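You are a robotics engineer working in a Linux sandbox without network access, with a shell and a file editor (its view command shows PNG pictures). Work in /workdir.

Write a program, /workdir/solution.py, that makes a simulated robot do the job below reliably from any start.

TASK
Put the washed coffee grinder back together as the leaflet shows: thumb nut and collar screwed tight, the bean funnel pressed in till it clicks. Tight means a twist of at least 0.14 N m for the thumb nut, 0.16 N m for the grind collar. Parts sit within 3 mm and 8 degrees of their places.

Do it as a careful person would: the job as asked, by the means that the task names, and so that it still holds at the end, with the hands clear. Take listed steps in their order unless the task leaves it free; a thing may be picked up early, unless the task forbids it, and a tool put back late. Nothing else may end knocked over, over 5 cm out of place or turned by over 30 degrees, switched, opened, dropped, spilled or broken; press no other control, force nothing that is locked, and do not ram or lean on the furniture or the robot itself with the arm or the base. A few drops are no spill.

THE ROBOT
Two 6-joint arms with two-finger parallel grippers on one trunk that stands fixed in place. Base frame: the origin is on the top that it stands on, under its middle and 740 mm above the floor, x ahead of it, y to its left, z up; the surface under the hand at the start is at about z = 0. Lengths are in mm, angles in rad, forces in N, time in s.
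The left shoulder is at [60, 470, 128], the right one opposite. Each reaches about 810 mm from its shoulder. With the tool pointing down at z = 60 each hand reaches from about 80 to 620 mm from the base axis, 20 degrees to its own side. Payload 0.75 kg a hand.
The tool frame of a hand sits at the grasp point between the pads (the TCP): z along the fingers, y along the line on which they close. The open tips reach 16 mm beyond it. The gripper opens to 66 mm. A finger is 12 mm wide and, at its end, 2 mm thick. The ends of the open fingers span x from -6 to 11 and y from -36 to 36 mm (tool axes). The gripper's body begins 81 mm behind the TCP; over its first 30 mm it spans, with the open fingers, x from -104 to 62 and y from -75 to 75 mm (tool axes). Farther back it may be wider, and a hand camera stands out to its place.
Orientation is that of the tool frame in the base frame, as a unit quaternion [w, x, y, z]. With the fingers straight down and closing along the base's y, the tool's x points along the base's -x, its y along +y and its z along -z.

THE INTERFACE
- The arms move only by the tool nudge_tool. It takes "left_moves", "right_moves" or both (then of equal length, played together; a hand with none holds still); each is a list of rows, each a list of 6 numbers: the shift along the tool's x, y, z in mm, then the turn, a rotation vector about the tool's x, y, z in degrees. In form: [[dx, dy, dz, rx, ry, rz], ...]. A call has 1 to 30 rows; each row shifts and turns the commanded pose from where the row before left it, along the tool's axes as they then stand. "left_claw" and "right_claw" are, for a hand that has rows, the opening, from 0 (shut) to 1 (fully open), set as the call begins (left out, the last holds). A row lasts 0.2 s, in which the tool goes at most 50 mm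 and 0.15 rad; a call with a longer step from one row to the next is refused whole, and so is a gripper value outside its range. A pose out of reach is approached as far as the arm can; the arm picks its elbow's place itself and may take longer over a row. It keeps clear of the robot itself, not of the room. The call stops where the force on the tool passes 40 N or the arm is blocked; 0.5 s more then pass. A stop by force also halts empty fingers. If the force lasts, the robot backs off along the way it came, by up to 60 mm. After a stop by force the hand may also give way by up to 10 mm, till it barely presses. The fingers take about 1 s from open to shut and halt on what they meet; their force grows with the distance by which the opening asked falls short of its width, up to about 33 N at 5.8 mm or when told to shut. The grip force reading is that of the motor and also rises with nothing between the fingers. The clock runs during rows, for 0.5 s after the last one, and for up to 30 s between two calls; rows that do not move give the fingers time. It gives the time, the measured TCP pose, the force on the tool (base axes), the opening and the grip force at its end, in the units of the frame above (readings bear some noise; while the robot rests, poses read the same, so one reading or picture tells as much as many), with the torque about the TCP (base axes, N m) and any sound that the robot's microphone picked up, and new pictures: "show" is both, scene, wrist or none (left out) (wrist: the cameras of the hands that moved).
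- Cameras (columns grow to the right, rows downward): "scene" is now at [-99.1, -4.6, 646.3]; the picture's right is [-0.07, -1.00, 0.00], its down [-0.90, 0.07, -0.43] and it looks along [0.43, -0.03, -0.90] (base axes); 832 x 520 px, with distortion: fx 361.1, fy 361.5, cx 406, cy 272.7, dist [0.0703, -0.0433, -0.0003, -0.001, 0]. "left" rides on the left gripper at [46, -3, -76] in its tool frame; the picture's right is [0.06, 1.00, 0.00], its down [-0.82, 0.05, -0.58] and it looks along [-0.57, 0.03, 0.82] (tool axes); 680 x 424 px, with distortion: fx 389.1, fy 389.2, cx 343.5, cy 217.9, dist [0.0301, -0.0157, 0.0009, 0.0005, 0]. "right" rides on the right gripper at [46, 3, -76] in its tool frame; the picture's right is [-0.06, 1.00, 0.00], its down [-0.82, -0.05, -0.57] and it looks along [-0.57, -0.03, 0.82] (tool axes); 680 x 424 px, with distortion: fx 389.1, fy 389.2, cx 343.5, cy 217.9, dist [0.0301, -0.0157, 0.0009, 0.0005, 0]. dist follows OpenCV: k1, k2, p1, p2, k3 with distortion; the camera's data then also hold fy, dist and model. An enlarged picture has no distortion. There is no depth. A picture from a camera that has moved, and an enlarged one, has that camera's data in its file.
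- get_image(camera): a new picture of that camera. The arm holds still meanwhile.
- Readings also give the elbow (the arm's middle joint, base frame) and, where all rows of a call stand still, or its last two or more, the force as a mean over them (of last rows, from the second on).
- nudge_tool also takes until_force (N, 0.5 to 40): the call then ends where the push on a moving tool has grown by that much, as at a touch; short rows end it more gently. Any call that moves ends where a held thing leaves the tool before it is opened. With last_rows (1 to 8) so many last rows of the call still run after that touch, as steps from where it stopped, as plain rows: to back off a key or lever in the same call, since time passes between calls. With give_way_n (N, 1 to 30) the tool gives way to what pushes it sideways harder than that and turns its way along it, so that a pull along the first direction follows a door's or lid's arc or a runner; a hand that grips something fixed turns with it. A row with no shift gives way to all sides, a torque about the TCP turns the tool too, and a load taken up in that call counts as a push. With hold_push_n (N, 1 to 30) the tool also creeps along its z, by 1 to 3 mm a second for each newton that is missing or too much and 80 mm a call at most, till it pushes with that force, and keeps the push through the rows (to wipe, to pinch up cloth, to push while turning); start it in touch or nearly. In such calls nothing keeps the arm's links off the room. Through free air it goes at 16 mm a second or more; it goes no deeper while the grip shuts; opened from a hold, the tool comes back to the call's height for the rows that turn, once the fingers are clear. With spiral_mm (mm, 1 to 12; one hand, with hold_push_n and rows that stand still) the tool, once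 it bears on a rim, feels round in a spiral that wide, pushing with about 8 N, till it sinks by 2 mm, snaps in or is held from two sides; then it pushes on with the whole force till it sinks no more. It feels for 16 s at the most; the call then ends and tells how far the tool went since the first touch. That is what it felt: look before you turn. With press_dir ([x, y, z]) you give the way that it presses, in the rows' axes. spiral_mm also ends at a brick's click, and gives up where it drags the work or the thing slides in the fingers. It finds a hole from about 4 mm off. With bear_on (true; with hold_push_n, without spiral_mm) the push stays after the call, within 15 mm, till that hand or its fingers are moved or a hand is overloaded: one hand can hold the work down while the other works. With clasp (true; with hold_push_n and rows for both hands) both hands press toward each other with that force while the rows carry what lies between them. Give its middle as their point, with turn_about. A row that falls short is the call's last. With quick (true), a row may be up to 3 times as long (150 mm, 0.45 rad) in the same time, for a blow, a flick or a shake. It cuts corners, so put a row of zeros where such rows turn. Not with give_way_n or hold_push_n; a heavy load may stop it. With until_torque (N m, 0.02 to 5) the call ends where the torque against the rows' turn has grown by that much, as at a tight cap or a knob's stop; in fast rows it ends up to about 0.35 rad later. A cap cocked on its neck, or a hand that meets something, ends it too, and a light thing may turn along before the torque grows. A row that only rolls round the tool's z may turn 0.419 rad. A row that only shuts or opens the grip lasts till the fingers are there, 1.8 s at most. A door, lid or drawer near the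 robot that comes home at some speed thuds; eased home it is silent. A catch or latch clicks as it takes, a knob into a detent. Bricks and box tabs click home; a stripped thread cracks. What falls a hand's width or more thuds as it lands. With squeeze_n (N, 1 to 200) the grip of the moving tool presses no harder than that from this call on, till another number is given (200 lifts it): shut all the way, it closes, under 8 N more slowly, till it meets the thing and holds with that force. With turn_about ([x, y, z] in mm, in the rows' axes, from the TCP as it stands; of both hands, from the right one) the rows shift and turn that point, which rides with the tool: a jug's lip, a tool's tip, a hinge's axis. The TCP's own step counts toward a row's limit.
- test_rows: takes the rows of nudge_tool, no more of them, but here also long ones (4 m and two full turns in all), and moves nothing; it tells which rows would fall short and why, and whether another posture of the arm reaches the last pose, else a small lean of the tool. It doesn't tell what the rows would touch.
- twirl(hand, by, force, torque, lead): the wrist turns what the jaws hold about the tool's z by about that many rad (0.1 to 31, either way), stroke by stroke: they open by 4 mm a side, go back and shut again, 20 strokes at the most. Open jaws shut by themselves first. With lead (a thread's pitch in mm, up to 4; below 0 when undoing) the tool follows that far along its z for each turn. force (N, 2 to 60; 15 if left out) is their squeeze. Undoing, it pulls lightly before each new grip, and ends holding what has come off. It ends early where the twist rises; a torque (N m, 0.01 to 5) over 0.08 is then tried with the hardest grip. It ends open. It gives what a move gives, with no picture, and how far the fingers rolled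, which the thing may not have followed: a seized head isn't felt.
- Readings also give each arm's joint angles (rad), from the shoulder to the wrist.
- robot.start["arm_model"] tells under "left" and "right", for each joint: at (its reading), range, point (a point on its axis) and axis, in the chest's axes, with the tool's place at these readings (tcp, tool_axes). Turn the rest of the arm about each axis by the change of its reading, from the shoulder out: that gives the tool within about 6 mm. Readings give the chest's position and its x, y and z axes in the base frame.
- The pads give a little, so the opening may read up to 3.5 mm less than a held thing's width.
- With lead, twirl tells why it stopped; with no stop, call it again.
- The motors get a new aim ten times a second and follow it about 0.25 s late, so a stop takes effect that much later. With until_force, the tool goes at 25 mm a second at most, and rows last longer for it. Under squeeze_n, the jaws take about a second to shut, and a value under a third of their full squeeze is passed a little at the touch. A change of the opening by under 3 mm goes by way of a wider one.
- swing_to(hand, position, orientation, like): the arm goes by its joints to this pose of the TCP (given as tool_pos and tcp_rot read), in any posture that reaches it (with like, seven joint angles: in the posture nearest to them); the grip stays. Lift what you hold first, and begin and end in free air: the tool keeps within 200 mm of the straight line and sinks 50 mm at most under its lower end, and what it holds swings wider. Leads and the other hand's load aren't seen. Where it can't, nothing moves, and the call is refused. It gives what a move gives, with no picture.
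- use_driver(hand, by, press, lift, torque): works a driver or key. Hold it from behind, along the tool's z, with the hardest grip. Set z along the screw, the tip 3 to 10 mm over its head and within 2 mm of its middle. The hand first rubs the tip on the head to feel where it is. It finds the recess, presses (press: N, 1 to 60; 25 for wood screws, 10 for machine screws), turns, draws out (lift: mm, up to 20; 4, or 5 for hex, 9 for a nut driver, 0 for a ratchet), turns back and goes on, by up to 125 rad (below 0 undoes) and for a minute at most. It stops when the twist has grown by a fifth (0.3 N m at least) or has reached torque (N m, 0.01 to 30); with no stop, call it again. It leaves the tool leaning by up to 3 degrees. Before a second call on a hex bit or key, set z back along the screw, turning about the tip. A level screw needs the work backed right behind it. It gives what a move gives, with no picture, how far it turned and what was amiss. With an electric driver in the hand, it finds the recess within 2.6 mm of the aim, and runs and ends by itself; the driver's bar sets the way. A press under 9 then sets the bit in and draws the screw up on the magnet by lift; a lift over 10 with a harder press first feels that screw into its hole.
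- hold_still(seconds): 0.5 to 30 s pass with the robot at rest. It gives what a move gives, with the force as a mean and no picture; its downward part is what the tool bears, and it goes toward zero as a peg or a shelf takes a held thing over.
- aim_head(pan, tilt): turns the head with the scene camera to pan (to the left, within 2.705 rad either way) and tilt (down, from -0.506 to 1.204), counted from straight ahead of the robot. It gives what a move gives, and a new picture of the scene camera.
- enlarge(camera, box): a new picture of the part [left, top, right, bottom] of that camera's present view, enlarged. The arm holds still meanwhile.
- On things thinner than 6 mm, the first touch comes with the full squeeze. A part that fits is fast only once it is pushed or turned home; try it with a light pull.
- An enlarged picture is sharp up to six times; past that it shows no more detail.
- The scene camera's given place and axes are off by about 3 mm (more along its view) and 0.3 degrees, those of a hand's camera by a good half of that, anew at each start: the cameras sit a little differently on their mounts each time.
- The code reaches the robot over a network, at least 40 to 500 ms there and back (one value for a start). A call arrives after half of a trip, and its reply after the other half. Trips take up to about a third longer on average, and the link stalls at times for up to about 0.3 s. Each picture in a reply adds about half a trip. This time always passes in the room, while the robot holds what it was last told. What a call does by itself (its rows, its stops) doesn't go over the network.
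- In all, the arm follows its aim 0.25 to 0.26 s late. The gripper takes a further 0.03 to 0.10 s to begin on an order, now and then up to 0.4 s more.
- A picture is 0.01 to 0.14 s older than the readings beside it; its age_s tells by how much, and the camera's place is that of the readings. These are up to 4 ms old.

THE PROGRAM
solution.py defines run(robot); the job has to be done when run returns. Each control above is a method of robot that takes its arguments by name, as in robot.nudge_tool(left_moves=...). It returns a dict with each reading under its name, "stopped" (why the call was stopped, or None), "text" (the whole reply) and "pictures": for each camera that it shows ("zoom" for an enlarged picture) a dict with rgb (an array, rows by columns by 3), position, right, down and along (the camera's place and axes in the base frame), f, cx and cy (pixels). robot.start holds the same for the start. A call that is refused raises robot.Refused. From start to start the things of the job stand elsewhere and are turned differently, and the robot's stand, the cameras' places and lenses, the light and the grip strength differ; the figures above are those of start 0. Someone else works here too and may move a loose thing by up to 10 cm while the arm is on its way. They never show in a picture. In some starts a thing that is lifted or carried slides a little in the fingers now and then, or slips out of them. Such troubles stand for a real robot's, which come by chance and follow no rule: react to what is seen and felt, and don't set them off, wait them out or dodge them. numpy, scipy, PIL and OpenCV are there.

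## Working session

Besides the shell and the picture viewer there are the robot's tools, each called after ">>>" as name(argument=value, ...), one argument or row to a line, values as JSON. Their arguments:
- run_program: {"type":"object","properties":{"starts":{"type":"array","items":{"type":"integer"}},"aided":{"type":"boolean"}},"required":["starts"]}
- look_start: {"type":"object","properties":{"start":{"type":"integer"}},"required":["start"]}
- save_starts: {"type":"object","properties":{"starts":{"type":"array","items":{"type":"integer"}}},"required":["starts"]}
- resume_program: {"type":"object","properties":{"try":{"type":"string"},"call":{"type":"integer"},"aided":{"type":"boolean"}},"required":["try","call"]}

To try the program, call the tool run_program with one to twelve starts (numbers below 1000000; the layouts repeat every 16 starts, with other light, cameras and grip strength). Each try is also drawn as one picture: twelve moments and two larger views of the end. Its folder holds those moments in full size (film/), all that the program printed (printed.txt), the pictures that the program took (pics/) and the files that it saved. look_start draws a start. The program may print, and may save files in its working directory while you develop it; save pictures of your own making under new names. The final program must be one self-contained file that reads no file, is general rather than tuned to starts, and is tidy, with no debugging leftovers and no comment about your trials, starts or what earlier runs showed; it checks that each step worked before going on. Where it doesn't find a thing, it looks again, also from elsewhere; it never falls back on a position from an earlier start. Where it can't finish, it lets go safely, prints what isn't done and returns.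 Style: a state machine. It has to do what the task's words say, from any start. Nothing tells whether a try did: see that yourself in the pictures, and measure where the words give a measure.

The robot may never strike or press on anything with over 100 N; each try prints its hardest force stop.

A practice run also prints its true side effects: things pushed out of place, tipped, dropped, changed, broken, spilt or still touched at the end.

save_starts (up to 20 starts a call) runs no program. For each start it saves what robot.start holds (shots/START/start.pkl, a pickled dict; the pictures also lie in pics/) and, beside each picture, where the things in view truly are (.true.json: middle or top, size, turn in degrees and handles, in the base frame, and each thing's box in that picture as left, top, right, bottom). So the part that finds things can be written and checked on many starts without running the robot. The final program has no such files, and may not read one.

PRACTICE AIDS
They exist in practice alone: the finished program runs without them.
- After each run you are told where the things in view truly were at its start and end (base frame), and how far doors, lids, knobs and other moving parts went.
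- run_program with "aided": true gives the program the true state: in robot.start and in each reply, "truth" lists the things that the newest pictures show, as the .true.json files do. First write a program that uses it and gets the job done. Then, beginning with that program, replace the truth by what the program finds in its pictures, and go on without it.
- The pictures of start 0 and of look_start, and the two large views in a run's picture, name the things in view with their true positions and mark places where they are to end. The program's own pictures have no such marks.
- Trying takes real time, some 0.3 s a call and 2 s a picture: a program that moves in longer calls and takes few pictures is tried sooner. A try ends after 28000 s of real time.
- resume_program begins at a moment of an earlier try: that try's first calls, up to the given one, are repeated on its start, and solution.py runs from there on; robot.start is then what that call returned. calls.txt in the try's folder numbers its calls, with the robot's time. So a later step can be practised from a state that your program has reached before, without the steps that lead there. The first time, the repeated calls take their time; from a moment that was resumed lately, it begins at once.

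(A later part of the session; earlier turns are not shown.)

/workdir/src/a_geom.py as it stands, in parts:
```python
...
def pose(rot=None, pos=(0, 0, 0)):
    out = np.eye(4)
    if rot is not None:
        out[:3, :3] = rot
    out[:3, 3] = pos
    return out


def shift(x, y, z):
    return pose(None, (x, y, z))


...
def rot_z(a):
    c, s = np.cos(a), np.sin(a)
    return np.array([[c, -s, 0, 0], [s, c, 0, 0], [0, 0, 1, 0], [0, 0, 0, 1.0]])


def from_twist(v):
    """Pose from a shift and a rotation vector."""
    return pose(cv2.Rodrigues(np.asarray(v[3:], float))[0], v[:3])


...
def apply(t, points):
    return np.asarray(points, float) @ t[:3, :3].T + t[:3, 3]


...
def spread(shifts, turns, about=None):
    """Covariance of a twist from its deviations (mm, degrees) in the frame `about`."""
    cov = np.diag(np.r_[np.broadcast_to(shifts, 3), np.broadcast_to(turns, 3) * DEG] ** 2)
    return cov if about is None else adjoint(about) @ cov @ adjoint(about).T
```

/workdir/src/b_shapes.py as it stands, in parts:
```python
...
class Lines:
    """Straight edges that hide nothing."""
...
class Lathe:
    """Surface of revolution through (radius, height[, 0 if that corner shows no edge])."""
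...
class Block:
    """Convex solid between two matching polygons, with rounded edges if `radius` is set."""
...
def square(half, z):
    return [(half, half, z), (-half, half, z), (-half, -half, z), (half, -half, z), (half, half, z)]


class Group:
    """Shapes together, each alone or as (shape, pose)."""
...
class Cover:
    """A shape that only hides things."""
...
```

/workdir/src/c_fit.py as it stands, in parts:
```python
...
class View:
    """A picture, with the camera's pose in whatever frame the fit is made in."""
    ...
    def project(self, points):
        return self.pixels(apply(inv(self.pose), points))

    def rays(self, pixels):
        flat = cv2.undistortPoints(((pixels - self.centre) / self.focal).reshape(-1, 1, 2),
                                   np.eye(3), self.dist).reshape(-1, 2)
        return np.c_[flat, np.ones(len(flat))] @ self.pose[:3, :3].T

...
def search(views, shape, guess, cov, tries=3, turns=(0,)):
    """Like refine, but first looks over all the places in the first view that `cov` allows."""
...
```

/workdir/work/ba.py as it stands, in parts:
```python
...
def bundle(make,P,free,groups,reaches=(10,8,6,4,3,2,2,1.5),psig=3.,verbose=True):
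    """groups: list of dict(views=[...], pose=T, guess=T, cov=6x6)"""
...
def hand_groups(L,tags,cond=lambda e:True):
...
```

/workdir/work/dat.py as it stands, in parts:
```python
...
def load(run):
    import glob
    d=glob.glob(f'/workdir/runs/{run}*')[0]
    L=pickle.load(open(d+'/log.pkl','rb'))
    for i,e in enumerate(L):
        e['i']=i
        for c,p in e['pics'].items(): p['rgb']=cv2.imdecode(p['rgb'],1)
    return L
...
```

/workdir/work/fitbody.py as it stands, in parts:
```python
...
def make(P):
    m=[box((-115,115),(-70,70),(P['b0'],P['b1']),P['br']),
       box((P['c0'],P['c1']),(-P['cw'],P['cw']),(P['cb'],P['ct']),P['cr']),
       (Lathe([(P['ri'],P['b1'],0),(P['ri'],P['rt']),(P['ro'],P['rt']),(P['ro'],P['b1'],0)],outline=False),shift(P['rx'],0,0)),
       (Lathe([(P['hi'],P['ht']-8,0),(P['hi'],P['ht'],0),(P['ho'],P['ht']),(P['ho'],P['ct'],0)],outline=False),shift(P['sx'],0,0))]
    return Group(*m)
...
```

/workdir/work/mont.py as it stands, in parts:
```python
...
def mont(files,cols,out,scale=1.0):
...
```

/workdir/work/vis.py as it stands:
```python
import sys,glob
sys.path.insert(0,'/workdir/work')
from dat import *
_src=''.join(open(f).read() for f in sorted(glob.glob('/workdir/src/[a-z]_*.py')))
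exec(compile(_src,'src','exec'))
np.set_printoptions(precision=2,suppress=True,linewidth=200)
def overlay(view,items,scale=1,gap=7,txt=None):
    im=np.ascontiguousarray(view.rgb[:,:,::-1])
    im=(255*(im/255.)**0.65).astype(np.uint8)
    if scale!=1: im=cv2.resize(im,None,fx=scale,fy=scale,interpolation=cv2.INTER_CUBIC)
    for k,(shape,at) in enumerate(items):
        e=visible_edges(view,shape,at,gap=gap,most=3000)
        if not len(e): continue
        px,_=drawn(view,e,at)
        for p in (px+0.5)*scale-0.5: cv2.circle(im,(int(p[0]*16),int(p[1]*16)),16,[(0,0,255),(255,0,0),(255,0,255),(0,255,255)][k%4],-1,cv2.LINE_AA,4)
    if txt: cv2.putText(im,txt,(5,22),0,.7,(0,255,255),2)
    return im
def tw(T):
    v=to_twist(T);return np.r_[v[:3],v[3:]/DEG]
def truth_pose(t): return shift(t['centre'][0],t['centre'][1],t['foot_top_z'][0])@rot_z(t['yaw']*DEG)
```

View /workdir/work/m1.png

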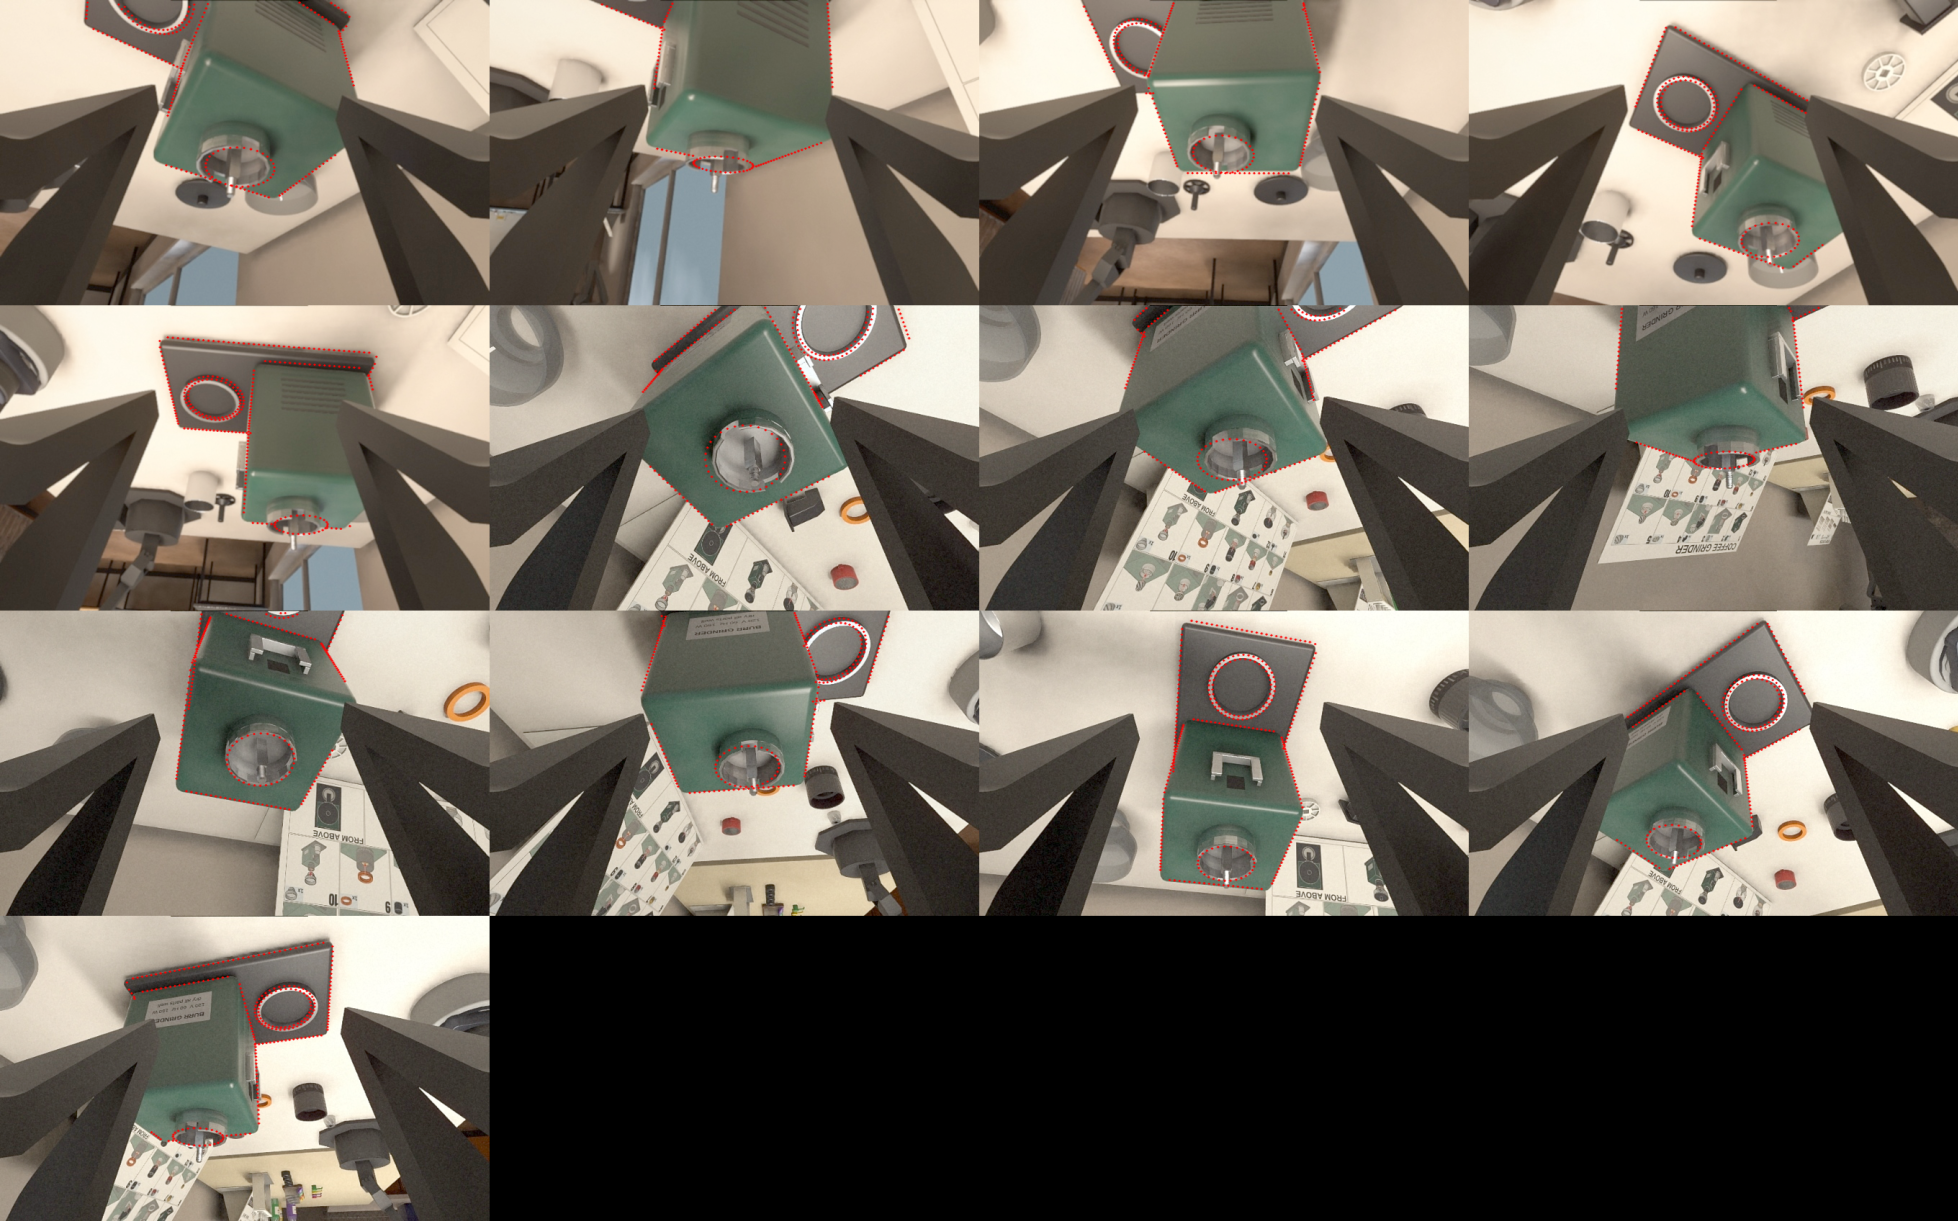

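```bash
cd /workdir; cat > work/fitbody2.py <<'E'
from ba import *
exec(open('work/fitbody.py').read().split('G=[]')[0].split('from ba import *')[1])
L=load('004_start11');B=shift(275,-60,0)
G=[dict(views=[View(L[i]['pics']['zoom']) for i in (4,)],guess=B,pose=B,cov=spread(3,0.3,inv(B)@View(L[3]['pics']['scene']).pose))]
for g in hand_groups(L,['body']):
    g.update(guess=B,cov=spread(6,3.5,inv(B)@g['tcp']),mid=[0,0,120]);g['views']=g['views'][:1];G.append(g)
for ch in (dict(c0=-15,c1=115,ct=150,sx=45,ht=170,rx=-58),dict(c0=-20,c1=110,ct=155,sx=35,ht=175,rx=-58),dict(c0=-15,c1=105,ct=155,sx=35,ht=175,rx=-58),dict(c0=-10,c1=110,ct=150,sx=40,ht=172,rx=-55)):
    Q={**P,**ch}
    for g in G: g['pose']=search(g['views'][:1],make(Q),B,g['cov'],tries=3).pose
    Q=bundle(make,Q,[k for k in P if k not in('b0','hi')],G,reaches=(14,12,10,8,8,6,6,4,4,3,2,2,1.5),psig=6)
E
time python3 work/fitbody2.py
```

```text
support 0.78 b1=12.22(1.86), br=6.51(1.57), c0=-14.63(0.25), c1=109.83(0.44), cw=59.90(0.18), cb=10.68(1.04), ct=151.24(0.91), cr=8.21(0.73), ri=34.00(0.14), ro=34.01(0.14), rt=21.29(0.99), rx=-60.59(0.15), ho=23.89(0.13), ht=173.11(0.85), sx=36.36(0.37)
support 0.82 b1=10.68(2.10), br=0.53(1.74), c0=-15.04(0.27), c1=109.79(0.47), cw=60.03(0.20), cb=13.58(1.13), ct=153.89(1.01), cr=8.55(0.78), ri=31.73(0.11), ro=36.23(0.11), rt=24.24(1.08), rx=-63.29(0.16), ho=23.90(0.13), ht=175.75(0.96), sx=35.97(0.39)
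support 0.79 b1=13.58(2.07), br=7.84(1.71), c0=-14.66(0.25), c1=109.52(0.44), cw=59.80(0.18), cb=11.58(1.12), ct=151.80(1.00), cr=7.93(0.74), ri=33.98(0.14), ro=33.99(0.14), rt=21.84(1.08), rx=-60.56(0.15), ho=23.87(0.13), ht=173.78(0.94), sx=36.10(0.38)
support 0.75 b1=9.24(2.31), br=-0.33(1.95), c0=-14.98(0.27), c1=109.76(0.48), cw=60.09(0.21), cb=12.74(1.25), ct=153.03(1.09), cr=8.57(0.78), ri=34.02(0.15), ro=34.03(0.15), rt=22.68(1.20), rx=-60.91(0.17), ho=23.98(0.13), ht=175.15(1.03), sx=35.85(0.41)
real	0m19.432s
user	0m24.854s
sys	0m0.355s
```

```bash
cd /workdir; cat > work/fitbody3.py <<'E'
from ba import *
def holder(P):
    m=[Lathe([(0,P['fl']),(P['li'],P['fl']),(P['li'],P['lz']),(P['lo'],P['lz'],0),(P['lo'],P['ct'],0)],outline=False)]
    w=P['sw']
    for k in range(16):
        if k%8!=4:
            m.append((Cover(box((P['hi'],P['ho']),(-w,w),(P['lz'],P['ht']-0.8))),rot_z(k*PI/8)))
            wi=P['hi']*np.tan(PI/16);wo=P['ho']*np.tan(PI/16)
            m.append((Lines([(P['ho'],-wo,P['ht']),(P['ho'],wo,P['ht'])]),rot_z(k*PI/8)))
    h=P['sh']
    m.append(box((-h,h),(-h,h),(P['fl'],P['st'])))
    m.append(Lathe([(P['sr'],P['st']+2,0),(P['sr'],P['tz'],0),(P['tr'],198),(0,198)]))
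    return Group(*m)
def make(P):
    c0=P['c0']
    m=[box((-115,115),(-70,70),(P['b0'],P['b1']),P['br']),
       box((P['c0'],P['c1']),(-P['cw'],P['cw']),(P['cb'],P['ct']),P['cr']),
       (Lathe([(P['ri'],P['b1'],0),(P['ri'],P['rt']),(P['ro'],P['rt']),(P['ro'],P['b1'],0)],outline=False),shift(P['rx'],0,0)),
       (holder(P),shift(P['sx'],0,0)),
       Lines([(c0-.3,s*P['dw'],z) for s,z in((1,P['d0']),(1,P['d1']),(-1,P['d1']),(-1,P['d0']),(1,P['d0']))]),
       box((P['lx0'],c0),(-P['yo'],P['yo']),(P['z0'],P['z1']))]
    for s in(-1,1):
        m+=[box((P['lx0'],P['lx1']),(s*P['yl'],s*P['yo']),(P['z1'],P['z2'])),box((P['lx1'],c0),(s*P['yi'],s*P['yo']),(P['z1'],P['z3']))]
    return Group(*m)
P=dict(b0=0,b1=12,br=3,c0=-15,c1=110,cw=60,cb=12,ct=153,cr=8.5,ri=31.7,ro=36.2,rt=23,rx=-63,hi=22.3,ho=24,ht=175,sx=35.5,
 fl=155,li=21,lz=165,lo=24,sw=4.6,sh=4,st=182,sr=2.9,tz=196,tr=1.8,dw=8.5,d0=123,d1=140,lx0=-24,lx1=-21,yo=22.5,yl=13.5,yi=18.5,z0=100,z1=104,z2=137,z3=137)
if __name__=='__main__':
    L=load('004_start11');B=shift(275,-60,0)
    G=[dict(views=[View(L[i]['pics']['zoom']) for i in (4,5,6,7)],guess=B,pose=B,cov=spread(3,0.3,inv(B)@View(L[3]['pics']['scene']).pose))]
    for g in hand_groups(L,['body']):
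        g.update(guess=B,cov=spread(6,3.5,inv(B)@g['tcp']),mid=[0,0,120]);G.append(g)
    for g in G: g['pose']=search(g['views'][:1],make(P),B,g['cov'],tries=3).pose
    P=bundle(make,P,[k for k in P if k not in('hi','sw','lo')],G,reaches=(12,10,8,8,6,6,4,4,3,2,2,1.5),psig=4)
    pickle.dump(P,open('work/Pbody.pkl','wb'))
    for g in G[1:]: print(g['i'],tw(inv(g['tcp'])@B@inv(g['pose'])@g['tcp']))
    mont([overlay(G[k]['views'][1],[(make(P),G[k]['pose'])],1.4) for k in (6,7,8,11,12,13)],2,'work/m1.png',1)
E
time python3 work/fitbody3.py
```

```text
support 0.77 b0=-1.73(0.55), b1=14.63(0.63), br=4.18(0.87), c0=-14.97(0.10), c1=110.19(0.16), cw=60.14(0.06), cb=14.86(0.25), ct=154.99(0.13), cr=8.71(0.21), ri=31.93(0.04), ro=36.19(0.04), rt=25.33(0.19), rx=-63.18(0.07), ho=24.57(0.04), ht=177.00(0.07), sx=35.12(0.13), fl=155.12(0.10), li=22.47(0.05), lz=167.92(0.09), sh=3.93(0.02), st=185.66(0.11), sr=2.94(0.05), tz=196.32(0.44), tr=1.95(0.06), dw=8.13(0.07), d0=119.57(0.22), d1=137.79(0.17), lx0=-23.37(0.10), lx1=-20.77(0.10), yo=22.52(0.05), yl=13.56(0.05), yi=19.22(0.14), z0=99.37(0.17), z1=99.33(0.15), z2=134.36(0.19), z3=136.92(0.27)
21 [ 3.11  4.24 -5.44  2.5   0.23 -0.39]
23 [ 3.34  6.83 -5.52  1.23  0.06 -1.67]
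25 [ 3.52  1.49 -7.34  2.06 -1.75  0.33]
27 [ 4.09  3.8  -5.03  2.73  0.53  0.52]
29 [ 2.93  1.55 -7.36  1.95 -1.51 -0.56]
86 [ 2.19 -3.22 -1.06  0.44  0.37 -0.36]
88 [ 1.51 -3.01 -0.96  0.35  0.38 -0.6 ]
90 [ 1.29 -1.64 -0.82  0.14  0.28 -0.73]
92 [-0.15 -3.38 -1.7   0.51 -0.1  -0.17]
94 [ 3.19 -1.93 -0.46 -0.01  0.7  -0.62]
96 [-0.4  -3.4  -2.72  0.39 -0.23 -0.45]
98 [ 2.28 -3.44 -1.65  0.51  0.22 -0.44]
100 [ 2.19 -1.39 -1.23  0.08  0.89 -0.75]
real	0m51.780s
user	0m53.108s
sys	0m0.584s
```

View /workdir/work/m1.png

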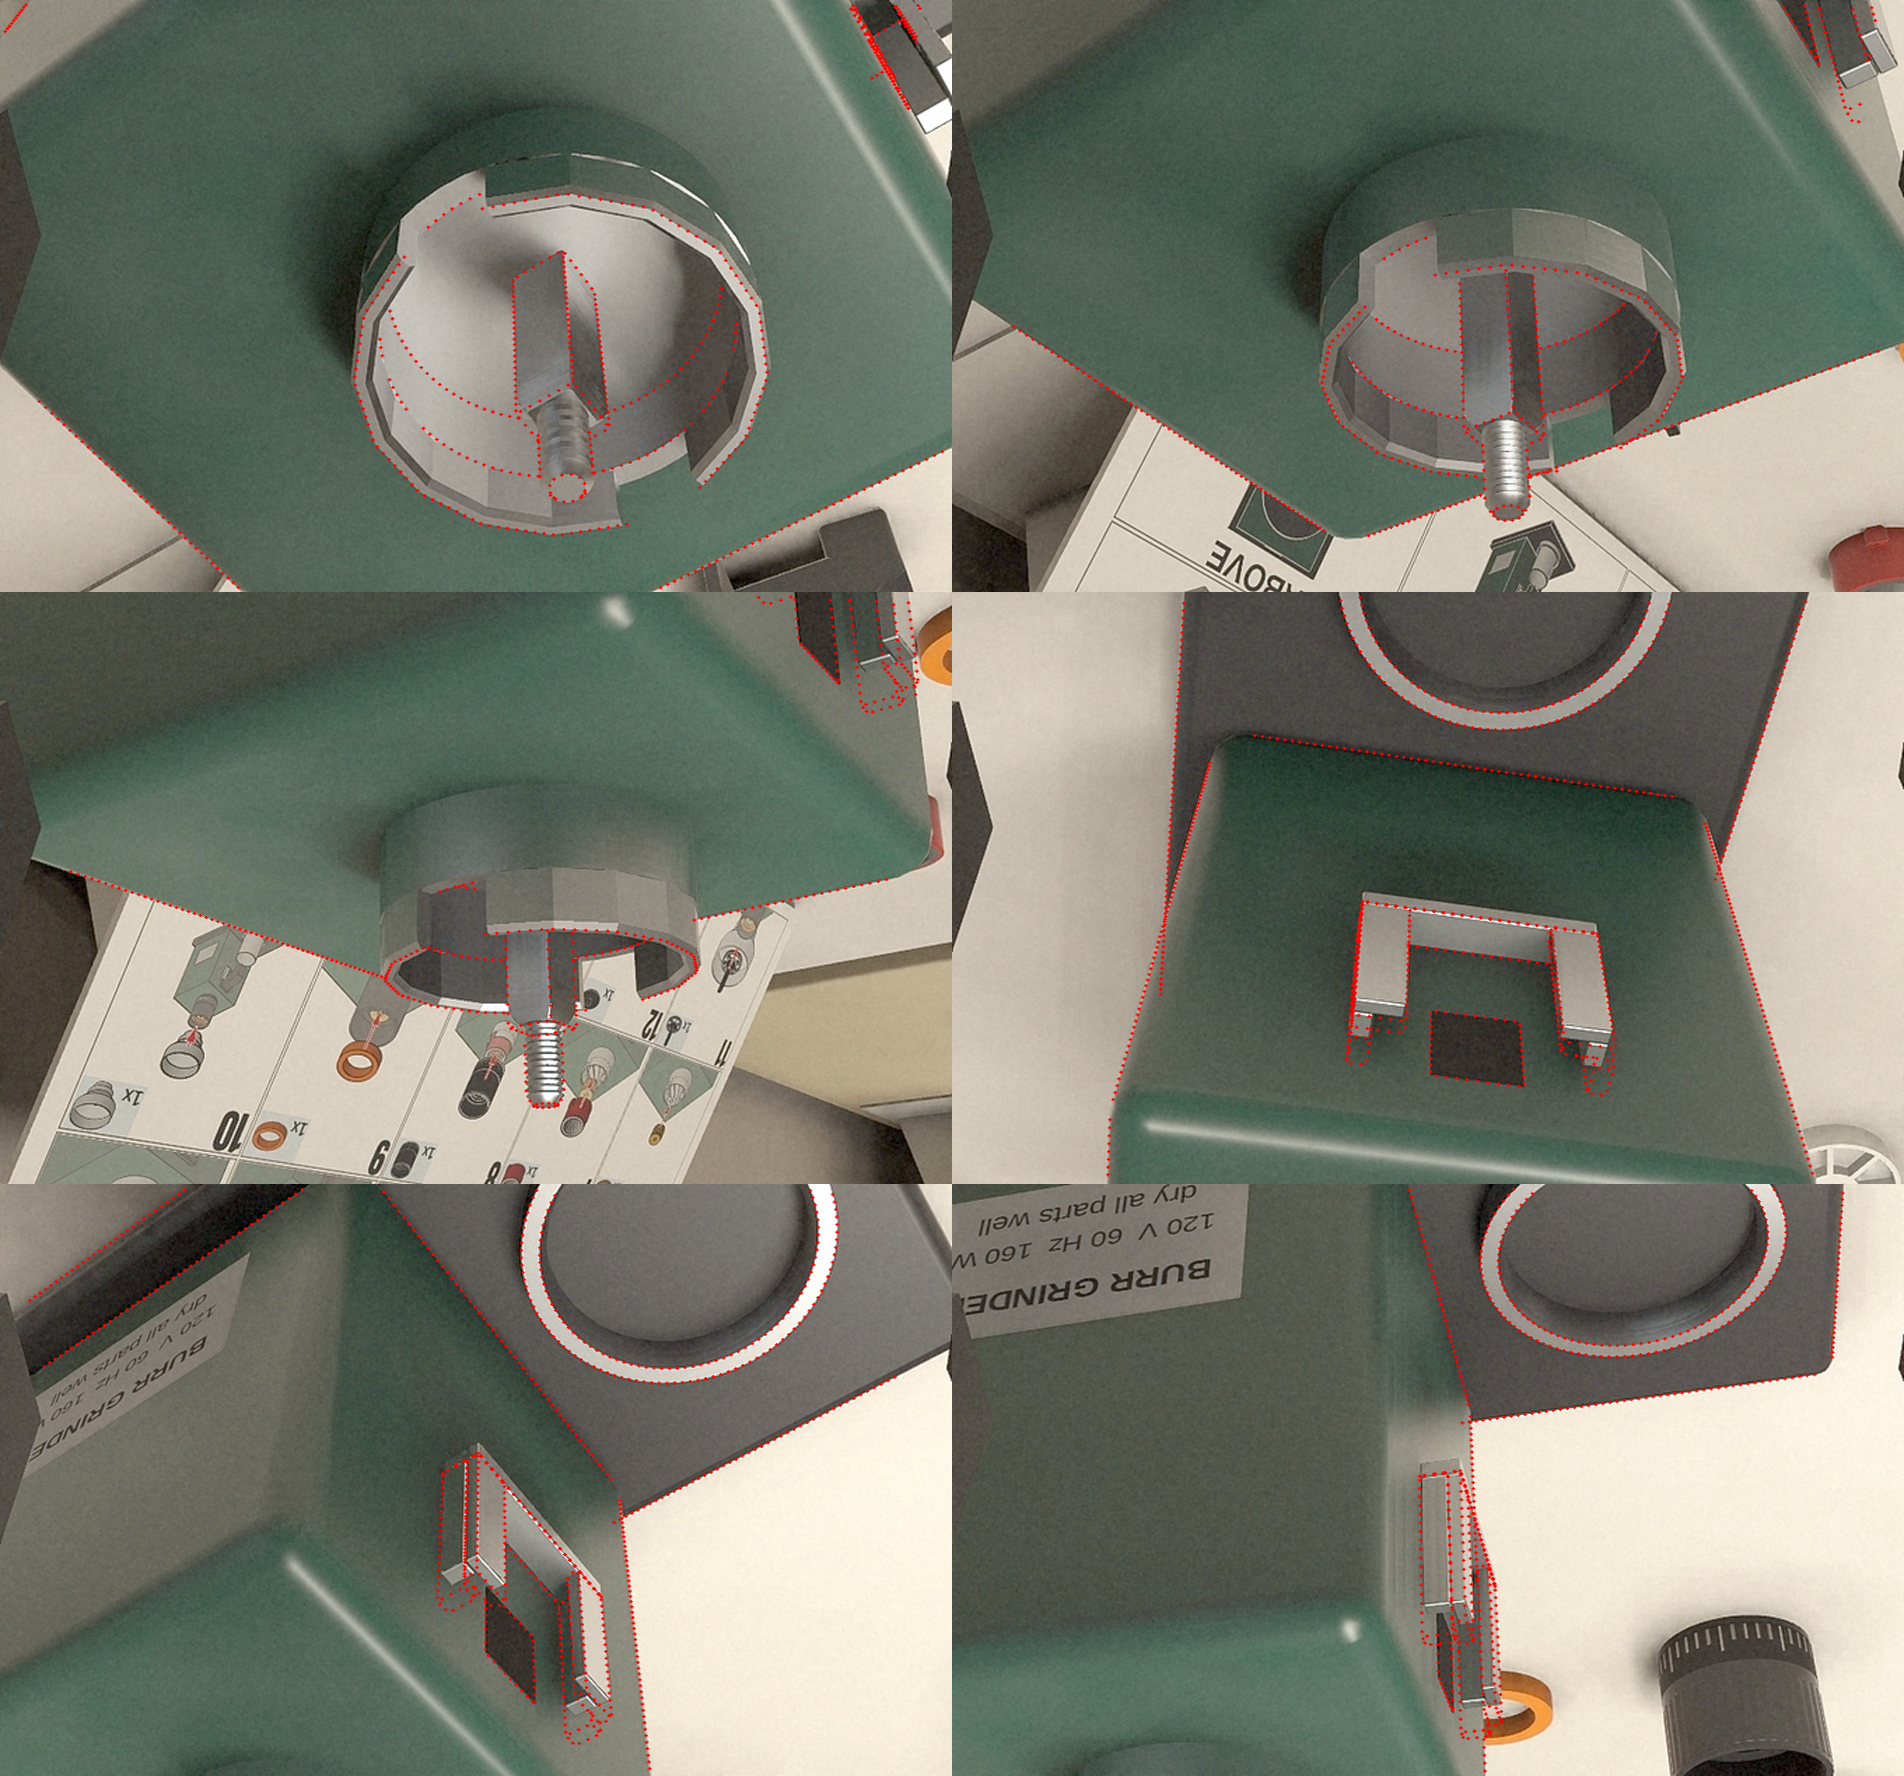

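```bash
cd /workdir; cat > work/fitbody4.py <<'E'
from ba import *
def rim(r,z,notch):
    a=(np.arange(-3,3)+.5)*PI/8;R=r/np.cos(PI/16)
    n=3*PI/8
    end=np.array([notch,(r-notch*np.cos(n))/np.sin(n),z])
    return [end*(1,-1,1)]+[(R*np.cos(t),R*np.sin(t),z) for t in a]+[end]
def holder(P):
    m=[Lathe([(0,P['fl']),(P['li'],P['fl'],0),(P['li'],P['lz'],0),(P['lo'],P['lz'],0),(P['lo'],P['ct'],0)],outline=False)]
    for k in range(16):
        if k%8!=4:
            m.append((Cover(box((22.5,24.5),(-4.6,4.6),(P['lz'],P['ht']-0.8))),rot_z(k*PI/8)))
    for a in(0,PI):
        o=rim(P['ho'],P['ht'],P['no']);i=rim(P['hm'],P['ht'],P['nm']);j=rim(P['hi'],P['hz'],P['ni'])
        m.append((Lines(o,i,j,*[[p,(p[0],p[1],P['lz'])] for p in(o[0],o[-1])]),rot_z(a)))
    h=P['sh']
    m.append(Cover(box((-h,h),(-h,h),(P['fl'],P['st']))))
    m.append(Lines(*[[(a*h,b*h,P['fl']),(a*h,b*h,P['st'])] for a in(-1,1) for b in(-1,1)]))
    m.append(Lathe([(P['sr'],186,0),(P['sr'],P['tz'],0),(P['tr'],198),(0,198)]))
    return Group(*m)
def make(P):
    c0=P['c0']
    m=[box((-115,115),(-70,70),(P['b0'],P['b1']),P['br']),
       box((P['c0'],P['c1']),(-P['cw'],P['cw']),(P['cb'],P['ct']),P['cr']),
       (Lathe([(P['ri'],P['b1'],0),(P['ri'],P['rt']),(P['ro'],P['rt']),(P['ro'],P['b1'],0)],outline=False),shift(P['rx'],0,0)),
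       (holder(P),shift(P['sx'],0,0)),
       Lines([(c0-.3,s*P['dw'],z) for s,z in((1,P['d0']),(1,P['d1']),(-1,P['d1']),(-1,P['d0']),(1,P['d0']))]),
       Lines([(x,-60.3,z) for x,z in((P['ax0'],P['az0']),(P['ax0'],P['az1']),(P['ax1'],P['az1']),(P['ax1'],P['az0']),(P['ax0'],P['az0']))]),
       box((P['lx0'],c0),(-P['yo'],P['yo']),(P['z0'],P['z1']))]
    for s in(-1,1):
        m+=[box((P['lx0'],P['lx1']),(s*P['yl'],s*P['yo']),(P['z1'],P['z2'])),box((P['lx1'],c0),(s*P['yi'],s*P['yo']),(P['z1'],P['z3']))]
    return Group(*m)
P=pickle.load(open('work/Pbody.pkl','rb'))
P.update(b0=0,b1=15,z0=95,z1=99,z2=129,z3=129,hm=23.5,hi=22.4,hz=175.7,no=5.5,nm=5.5,ni=5.5,st=183,ax0=20,ax1=80,az0=45,az1=80,ct=155,fl=155)
if __name__=='__main__':
    L=load('004_start11');B=shift(275,-60,0)
    G=[dict(views=[View(L[i]['pics']['zoom']) for i in (4,5,6,7)],guess=B,pose=B,cov=spread(3,0.3,inv(B)@View(L[3]['pics']['scene']).pose))]
    for g in hand_groups(L,['body']):
        g.update(guess=B,cov=spread(6,3.5,inv(B)@g['tcp']),mid=[0,0,120]);G.append(g)
    for g in G: g['pose']=search(g['views'][:1],make(P),B,g['cov'],tries=3).pose
    v=G[13]['views'][1];M=inv(G[13]['pose'])
    for p in ((290/1.4,114/1.4),(0,155/1.4)):
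        r=M[:3,:3]@v.rays(np.array([p]))[0];e=apply(M,v.pose[:3,3]);print(e+r*(-60.3-e[1])/r[1])
    v=G[10]['views'][0];M=inv(G[10]['pose'])
    for p in (((688-490)/.72,(639-610)/.72),((762-490)/.72,(636-610)/.72)):
        r=M[:3,:3]@v.rays(np.array([p]))[0];e=apply(M,v.pose[:3,3]);print(e+r*(-60.3-e[1])/r[1])
    P=bundle(make,P,[k for k in P if k not in('sw','lo','li','ct','b0')],G,reaches=(6,5,4,3,2,2,1.5),psig=2)
    pickle.dump(P,open('work/Pbody2.pkl','wb'))
    mont([overlay(G[k]['views'][1],[(make(P),G[k]['pose'])],1.4) for k in (6,8,12,13)],2,'work/m1.png',1)
E
time python3 work/fitbody4.py
```

```text
[ 11.46 -60.3   79.97]
[ 71.24 -60.3   79.06]
[ 80.39 -60.3   79.67]
[ 19.24 -60.3   87.48]
support 0.81 b1=13.33(0.35), br=2.25(0.43), c0=-14.99(0.10), c1=110.17(0.15), cw=60.13(0.06), cb=14.98(0.24), cr=8.67(0.15), ri=31.94(0.04), ro=36.20(0.04), rt=25.29(0.16), rx=-63.19(0.07), hi=22.46(0.03), ho=24.56(0.04), ht=177.01(0.06), sx=35.11(0.12), fl=155.00(2.00), lz=167.92(2.00), sh=3.93(0.02), st=183.00(2.00), sr=2.95(0.05), tz=196.32(0.42), tr=1.95(0.06), dw=8.14(0.07), d0=119.56(0.17), d1=137.85(0.15), lx0=-23.41(0.10), lx1=-20.82(0.10), yo=22.52(0.05), yl=13.56(0.05), yi=19.08(0.09), z0=95.71(0.14), z1=99.29(0.14), z2=129.69(0.12), z3=129.53(0.12), hm=23.25(0.03), hz=175.95(0.06), no=5.78(0.06), nm=5.50(2.00), ni=5.50(2.00), ax0=20.03(0.24), ax1=82.38(0.41), az0=45.47(0.30), az1=79.45(0.25)
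real	0m33.732s
user	0m34.541s
sys	0m0.404s
```

View /workdir/work/m1.png

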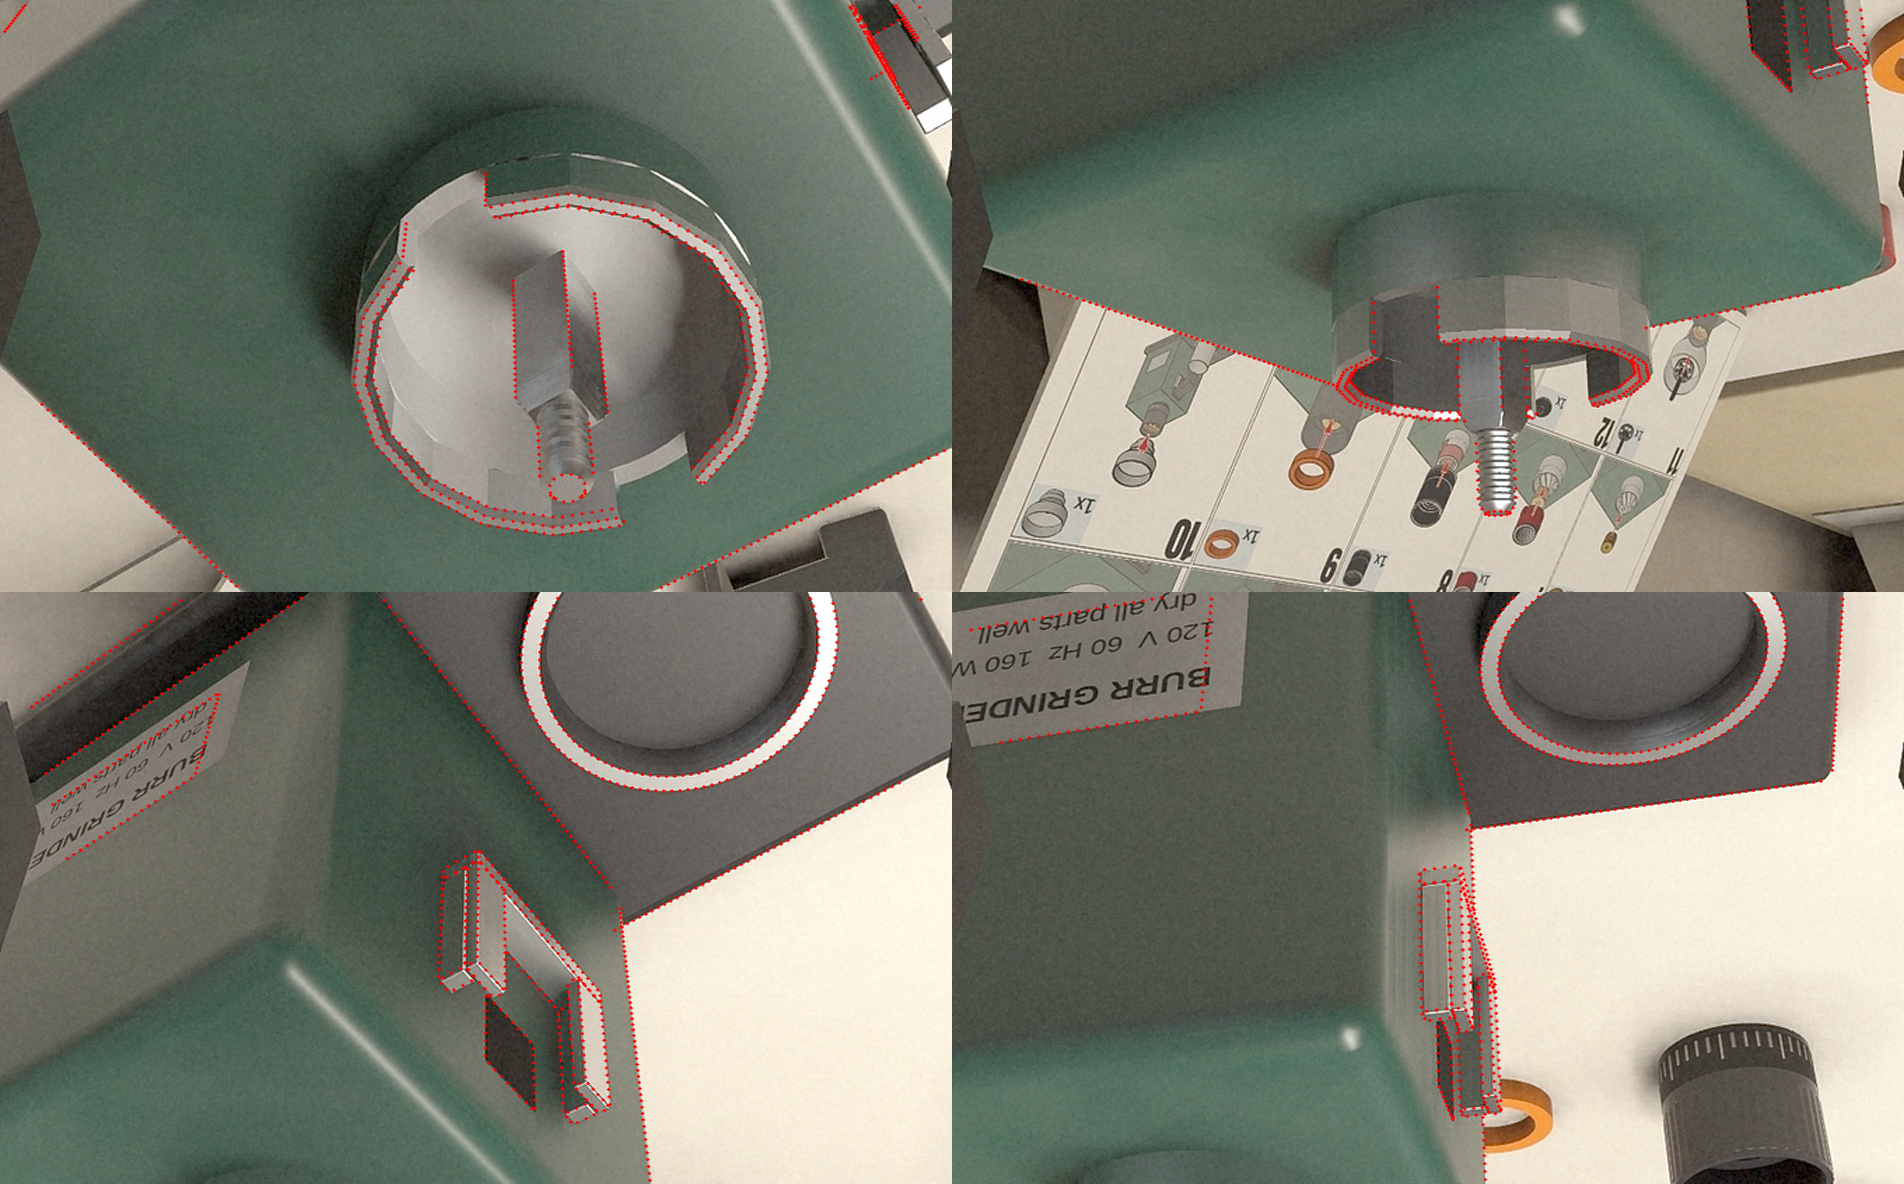

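```bash
cd /workdir; cat > work/fitparts.py <<'E'
from ba import *
import json
def rot_copies(shape,n,a0=0): return [(shape,rot_z(a0+2*PI*k/n)) for k in range(n)]
M={}
M['dosing cup']=(lambda P:Lathe([(P['r'],0),(P['r'],62),(P['ri'],62),(P['ri'],P['f']),(0,P['f'])]),dict(r=29,ri=27.8,f=2))
M['sweeper wheel']=(lambda P:Group(Lathe([(P['r'],0),(P['r'],9),(P['ri'],9),(P['ri'],0,0)]),Lathe([(P['hub'],0,0),(P['hub'],9),(0,9)],outline=False),Lines(square(P['sq'],9)),
   *rot_copies(Lines([(P['hub']+1,P['sp'],9),(P['ri']-1,P['sp'],9)],[(P['hub']+1,-P['sp'],9),(P['ri']-1,-P['sp'],9)]),8)),dict(r=21,ri=19.3,hub=9,sq=4.4,sp=.8))
M['cone burr']=(lambda P:Group(Lathe([(P['r0'],0),(P['r1'],P['z1'],0),(P['r2'],22),(0,22)]),Lines(square(P['sq'],22))),dict(r0=14,r1=13,z1=8,r2=9.5,sq=4.4))
M['thumb nut']=(lambda P:Lathe([(P['r'],0),(P['r1'],12,0),(P['rt'],14),(P['ri'],14),(P['ri'],0,0)]),dict(r=12,r1=12.3,rt=12,ri=3.1))
M['ring burr']=(lambda P:Group(Lathe([(P['r'],0),(P['r'],23),(P['ri'],23),(P['rb'],0)]),*rot_copies(box((21,P['lx']),(-P['lw'],P['lw']),(P['l0'],P['l1'])),2)),dict(r=22,ri=16,rb=15,lx=25,lw=4,l0=0,l1=8))
M['grind collar']=(lambda P:Lathe([(P['r0'],0),(P['r0'],P['z0'],0),(P['r1'],P['z0']+2,0),(P['r1'],50,0),(P['rt'],54),(P['ri'],54),(P['ri'],P['lz'],0),(P['lr'],P['lz']),(P['lr'],P['lb']),(25,P['lb'],0),(25,0,0)]),dict(r0=29,z0=14,r1=29.3,rt=29,ri=25.5,lz=36,lr=19,lb=24))
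M['silicone seal']=(lambda P:Lathe([(P['r'],0),(P['r'],9),(P['ri'],9),(P['ri'],0)]),dict(r=25,ri=17.5))
M['finger guard']=(lambda P:Group(Lathe([(P['r'],0),(P['r'],P['h']),(P['ri'],P['h']),(P['ri'],0)]),Lathe([(P['hub'],0),(P['hub'],P['h']),(P['s'],P['h'],0),(P['s'],P['t']),(0,55)])),dict(r=30,ri=25.3,h=4,hub=15.5,s=6.5,t=54))
M['funnel lid']=(lambda P:Lathe([(P['r0'],0),(P['r0'],P['z0'],0),(P['r'],P['z0']),(P['r'],P['z1']),(P['s'],P['z1'],0),(P['s'],P['t']),(0,31)]),dict(r0=52,z0=7,r=57,z1=11,s=10,t=30))
M['bean funnel']=(lambda P:Lathe([(P['n'],0),(P['n'],P['z1'],0),(P['fl'],P['z1']),(P['fl'],P['z2']),(P['r'],P['z3']),(P['r'],80),(P['ri'],80),(P['ri'],P['z4'],0),(P['fi'],P['z5']),(P['ni'],P['z5']),(P['ni'],0)],solid=False),dict(n=23,z1=14,fl=33,z2=24,r=55.5,z3=52,ri=53,z4=52,fi=31,z5=20,ni=20))
def chute(P):
    w=P['w']
    def ext(poly): return Block([(-w,y,z) for y,z in poly],[(w,y,z) for y,z in poly],P['rr'])
    return Group(box((-18,18),(P['p'],27),(0,44)),
       ext([(P['p'],P['a0']),(P['p'],P['a1']),(P['y2'],P['a2']),(-27,P['a3']),(-27,P['a4']),(P['y3'],P['a4'])]),ext([(-27,0),(P['y3'],0),(P['y3'],P['a4']+2),(-27,P['a4']+2)]))
M['grounds chute']=(chute,dict(w=11,p=23,a0=16,a1=40,y2=-12,a2=36,a3=25,a4=12,y3=-8,rr=1))
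def groups(n):
    G=[]
    L=load('004_start11');t=[t for t in L[0]['r']['truth'] if t['name']==n][0];B=truth_pose(t)
    for e in L:
        if e['tag']==n and e['name']=='enlarge' and e['k']['camera']=='scene':
            v=View(e['pics']['zoom']);G.append(dict(views=[v],guess=B,cov=spread(2,0.3,inv(B)@v.pose)+spread(.5,[.01,.01,1])))
    for g in hand_groups(L,[n]):
        c=pose(None,(3,3,-4))@from_twist([0,0,0,2*DEG,-.5*DEG,0]) if g['hand']=='left' else pose(None,(2,-3,-1))
        g['views']=g['views'][1:]
        B2=g['tcp']@inv(c)@inv(g['tcp'])@B
        g.update(guess=B2,cov=spread(4,1.2,inv(B)@g['tcp']));G.append(g)
    return G
if __name__=='__main__':
    ims=[]
    for n in M:
        if sys.argv[1:] and not any(a in n for a in sys.argv[1:]): continue
        make,P=M[n];G=groups(n)
        for g in G:
            f=search(g['views'],make(P),g['guess'],g['cov'],tries=4);g['pose']=f.pose
        print(n,end=': ')
        P=bundle(make,P,list(P),G,reaches=(10,8,6,5,4,3,2,2,1.5),psig=2)
        for g in G[:3]:
            im=overlay(g['views'][0],[(make(P),g['pose'])]);c=g['views'][0].project(apply(g['pose'],[0,0,15]))
            x=int(np.clip(c[0]-230,0,im.shape[1]-460));y=int(np.clip(c[1]-210,0,im.shape[0]-420));ims.append(im[y:y+420,x:x+460])
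    mont(ims,4 if len(ims)<17 else 6,'work/m1.png',1 if len(ims)<17 else .72)
E
time python3 work/fitparts.py
```

```text
dosing cup: support 0.78 r=28.85(0.09), ri=27.78(0.09), f=3.19(0.30)
sweeper wheel: support 0.76 r=21.17(0.08), ri=19.53(0.08), hub=9.04(0.06), sq=4.27(0.06), sp=0.91(0.03)
cone burr: support 0.53 r0=14.39(0.20), r1=14.12(0.31), z1=8.88(1.09), r2=9.97(0.15), sq=4.33(0.07)
thumb nut: support 0.86 r=12.45(0.12), r1=13.12(0.12), rt=12.46(0.06), ri=3.21(0.08)
ring burr: support 0.76 r=21.79(0.07), ri=16.49(0.09), rb=16.38(0.15), lx=24.73(0.08), lw=4.45(0.14), l0=0.51(0.26), l1=7.88(0.17)
grind collar: support 0.71 r0=29.47(0.16), z0=14.04(1.98), r1=29.34(0.11), rt=29.54(0.06), ri=26.83(0.06), lz=34.61(0.18), lr=17.94(0.07), lb=24.51(0.60)
silicone seal: support 0.94 r=25.19(0.08), ri=17.99(0.06)
finger guard: support 0.74 r=29.63(0.09), ri=25.34(0.08), h=4.95(0.12), hub=15.89(0.08), s=7.00(0.05), t=53.13(0.32)
funnel lid: support 0.73 r0=52.46(0.47), z0=7.85(0.42), r=56.38(0.15), z1=11.62(0.41), s=10.53(0.09), t=31.06(0.44)
bean funnel: support 0.63 n=20.98(0.08), z1=16.03(0.12), fl=33.95(0.07), z2=28.00(0.11), r=54.93(0.08), z3=52.02(0.07), ri=52.42(0.08), z4=50.79(0.55), fi=30.92(0.07), z5=20.08(0.10), ni=20.96(0.06)
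grounds chute: support 0.76 w=11.89(0.11), p=23.46(0.11), a0=15.76(0.24), a1=40.43(0.34), y2=-13.05(0.99), a2=35.04(0.45), a3=25.89(0.41), a4=13.02(0.18), y3=-7.35(0.25), rr=1.72(0.35)
real	0m6.329s
user	0m6.797s
sys	0m0.132s
```

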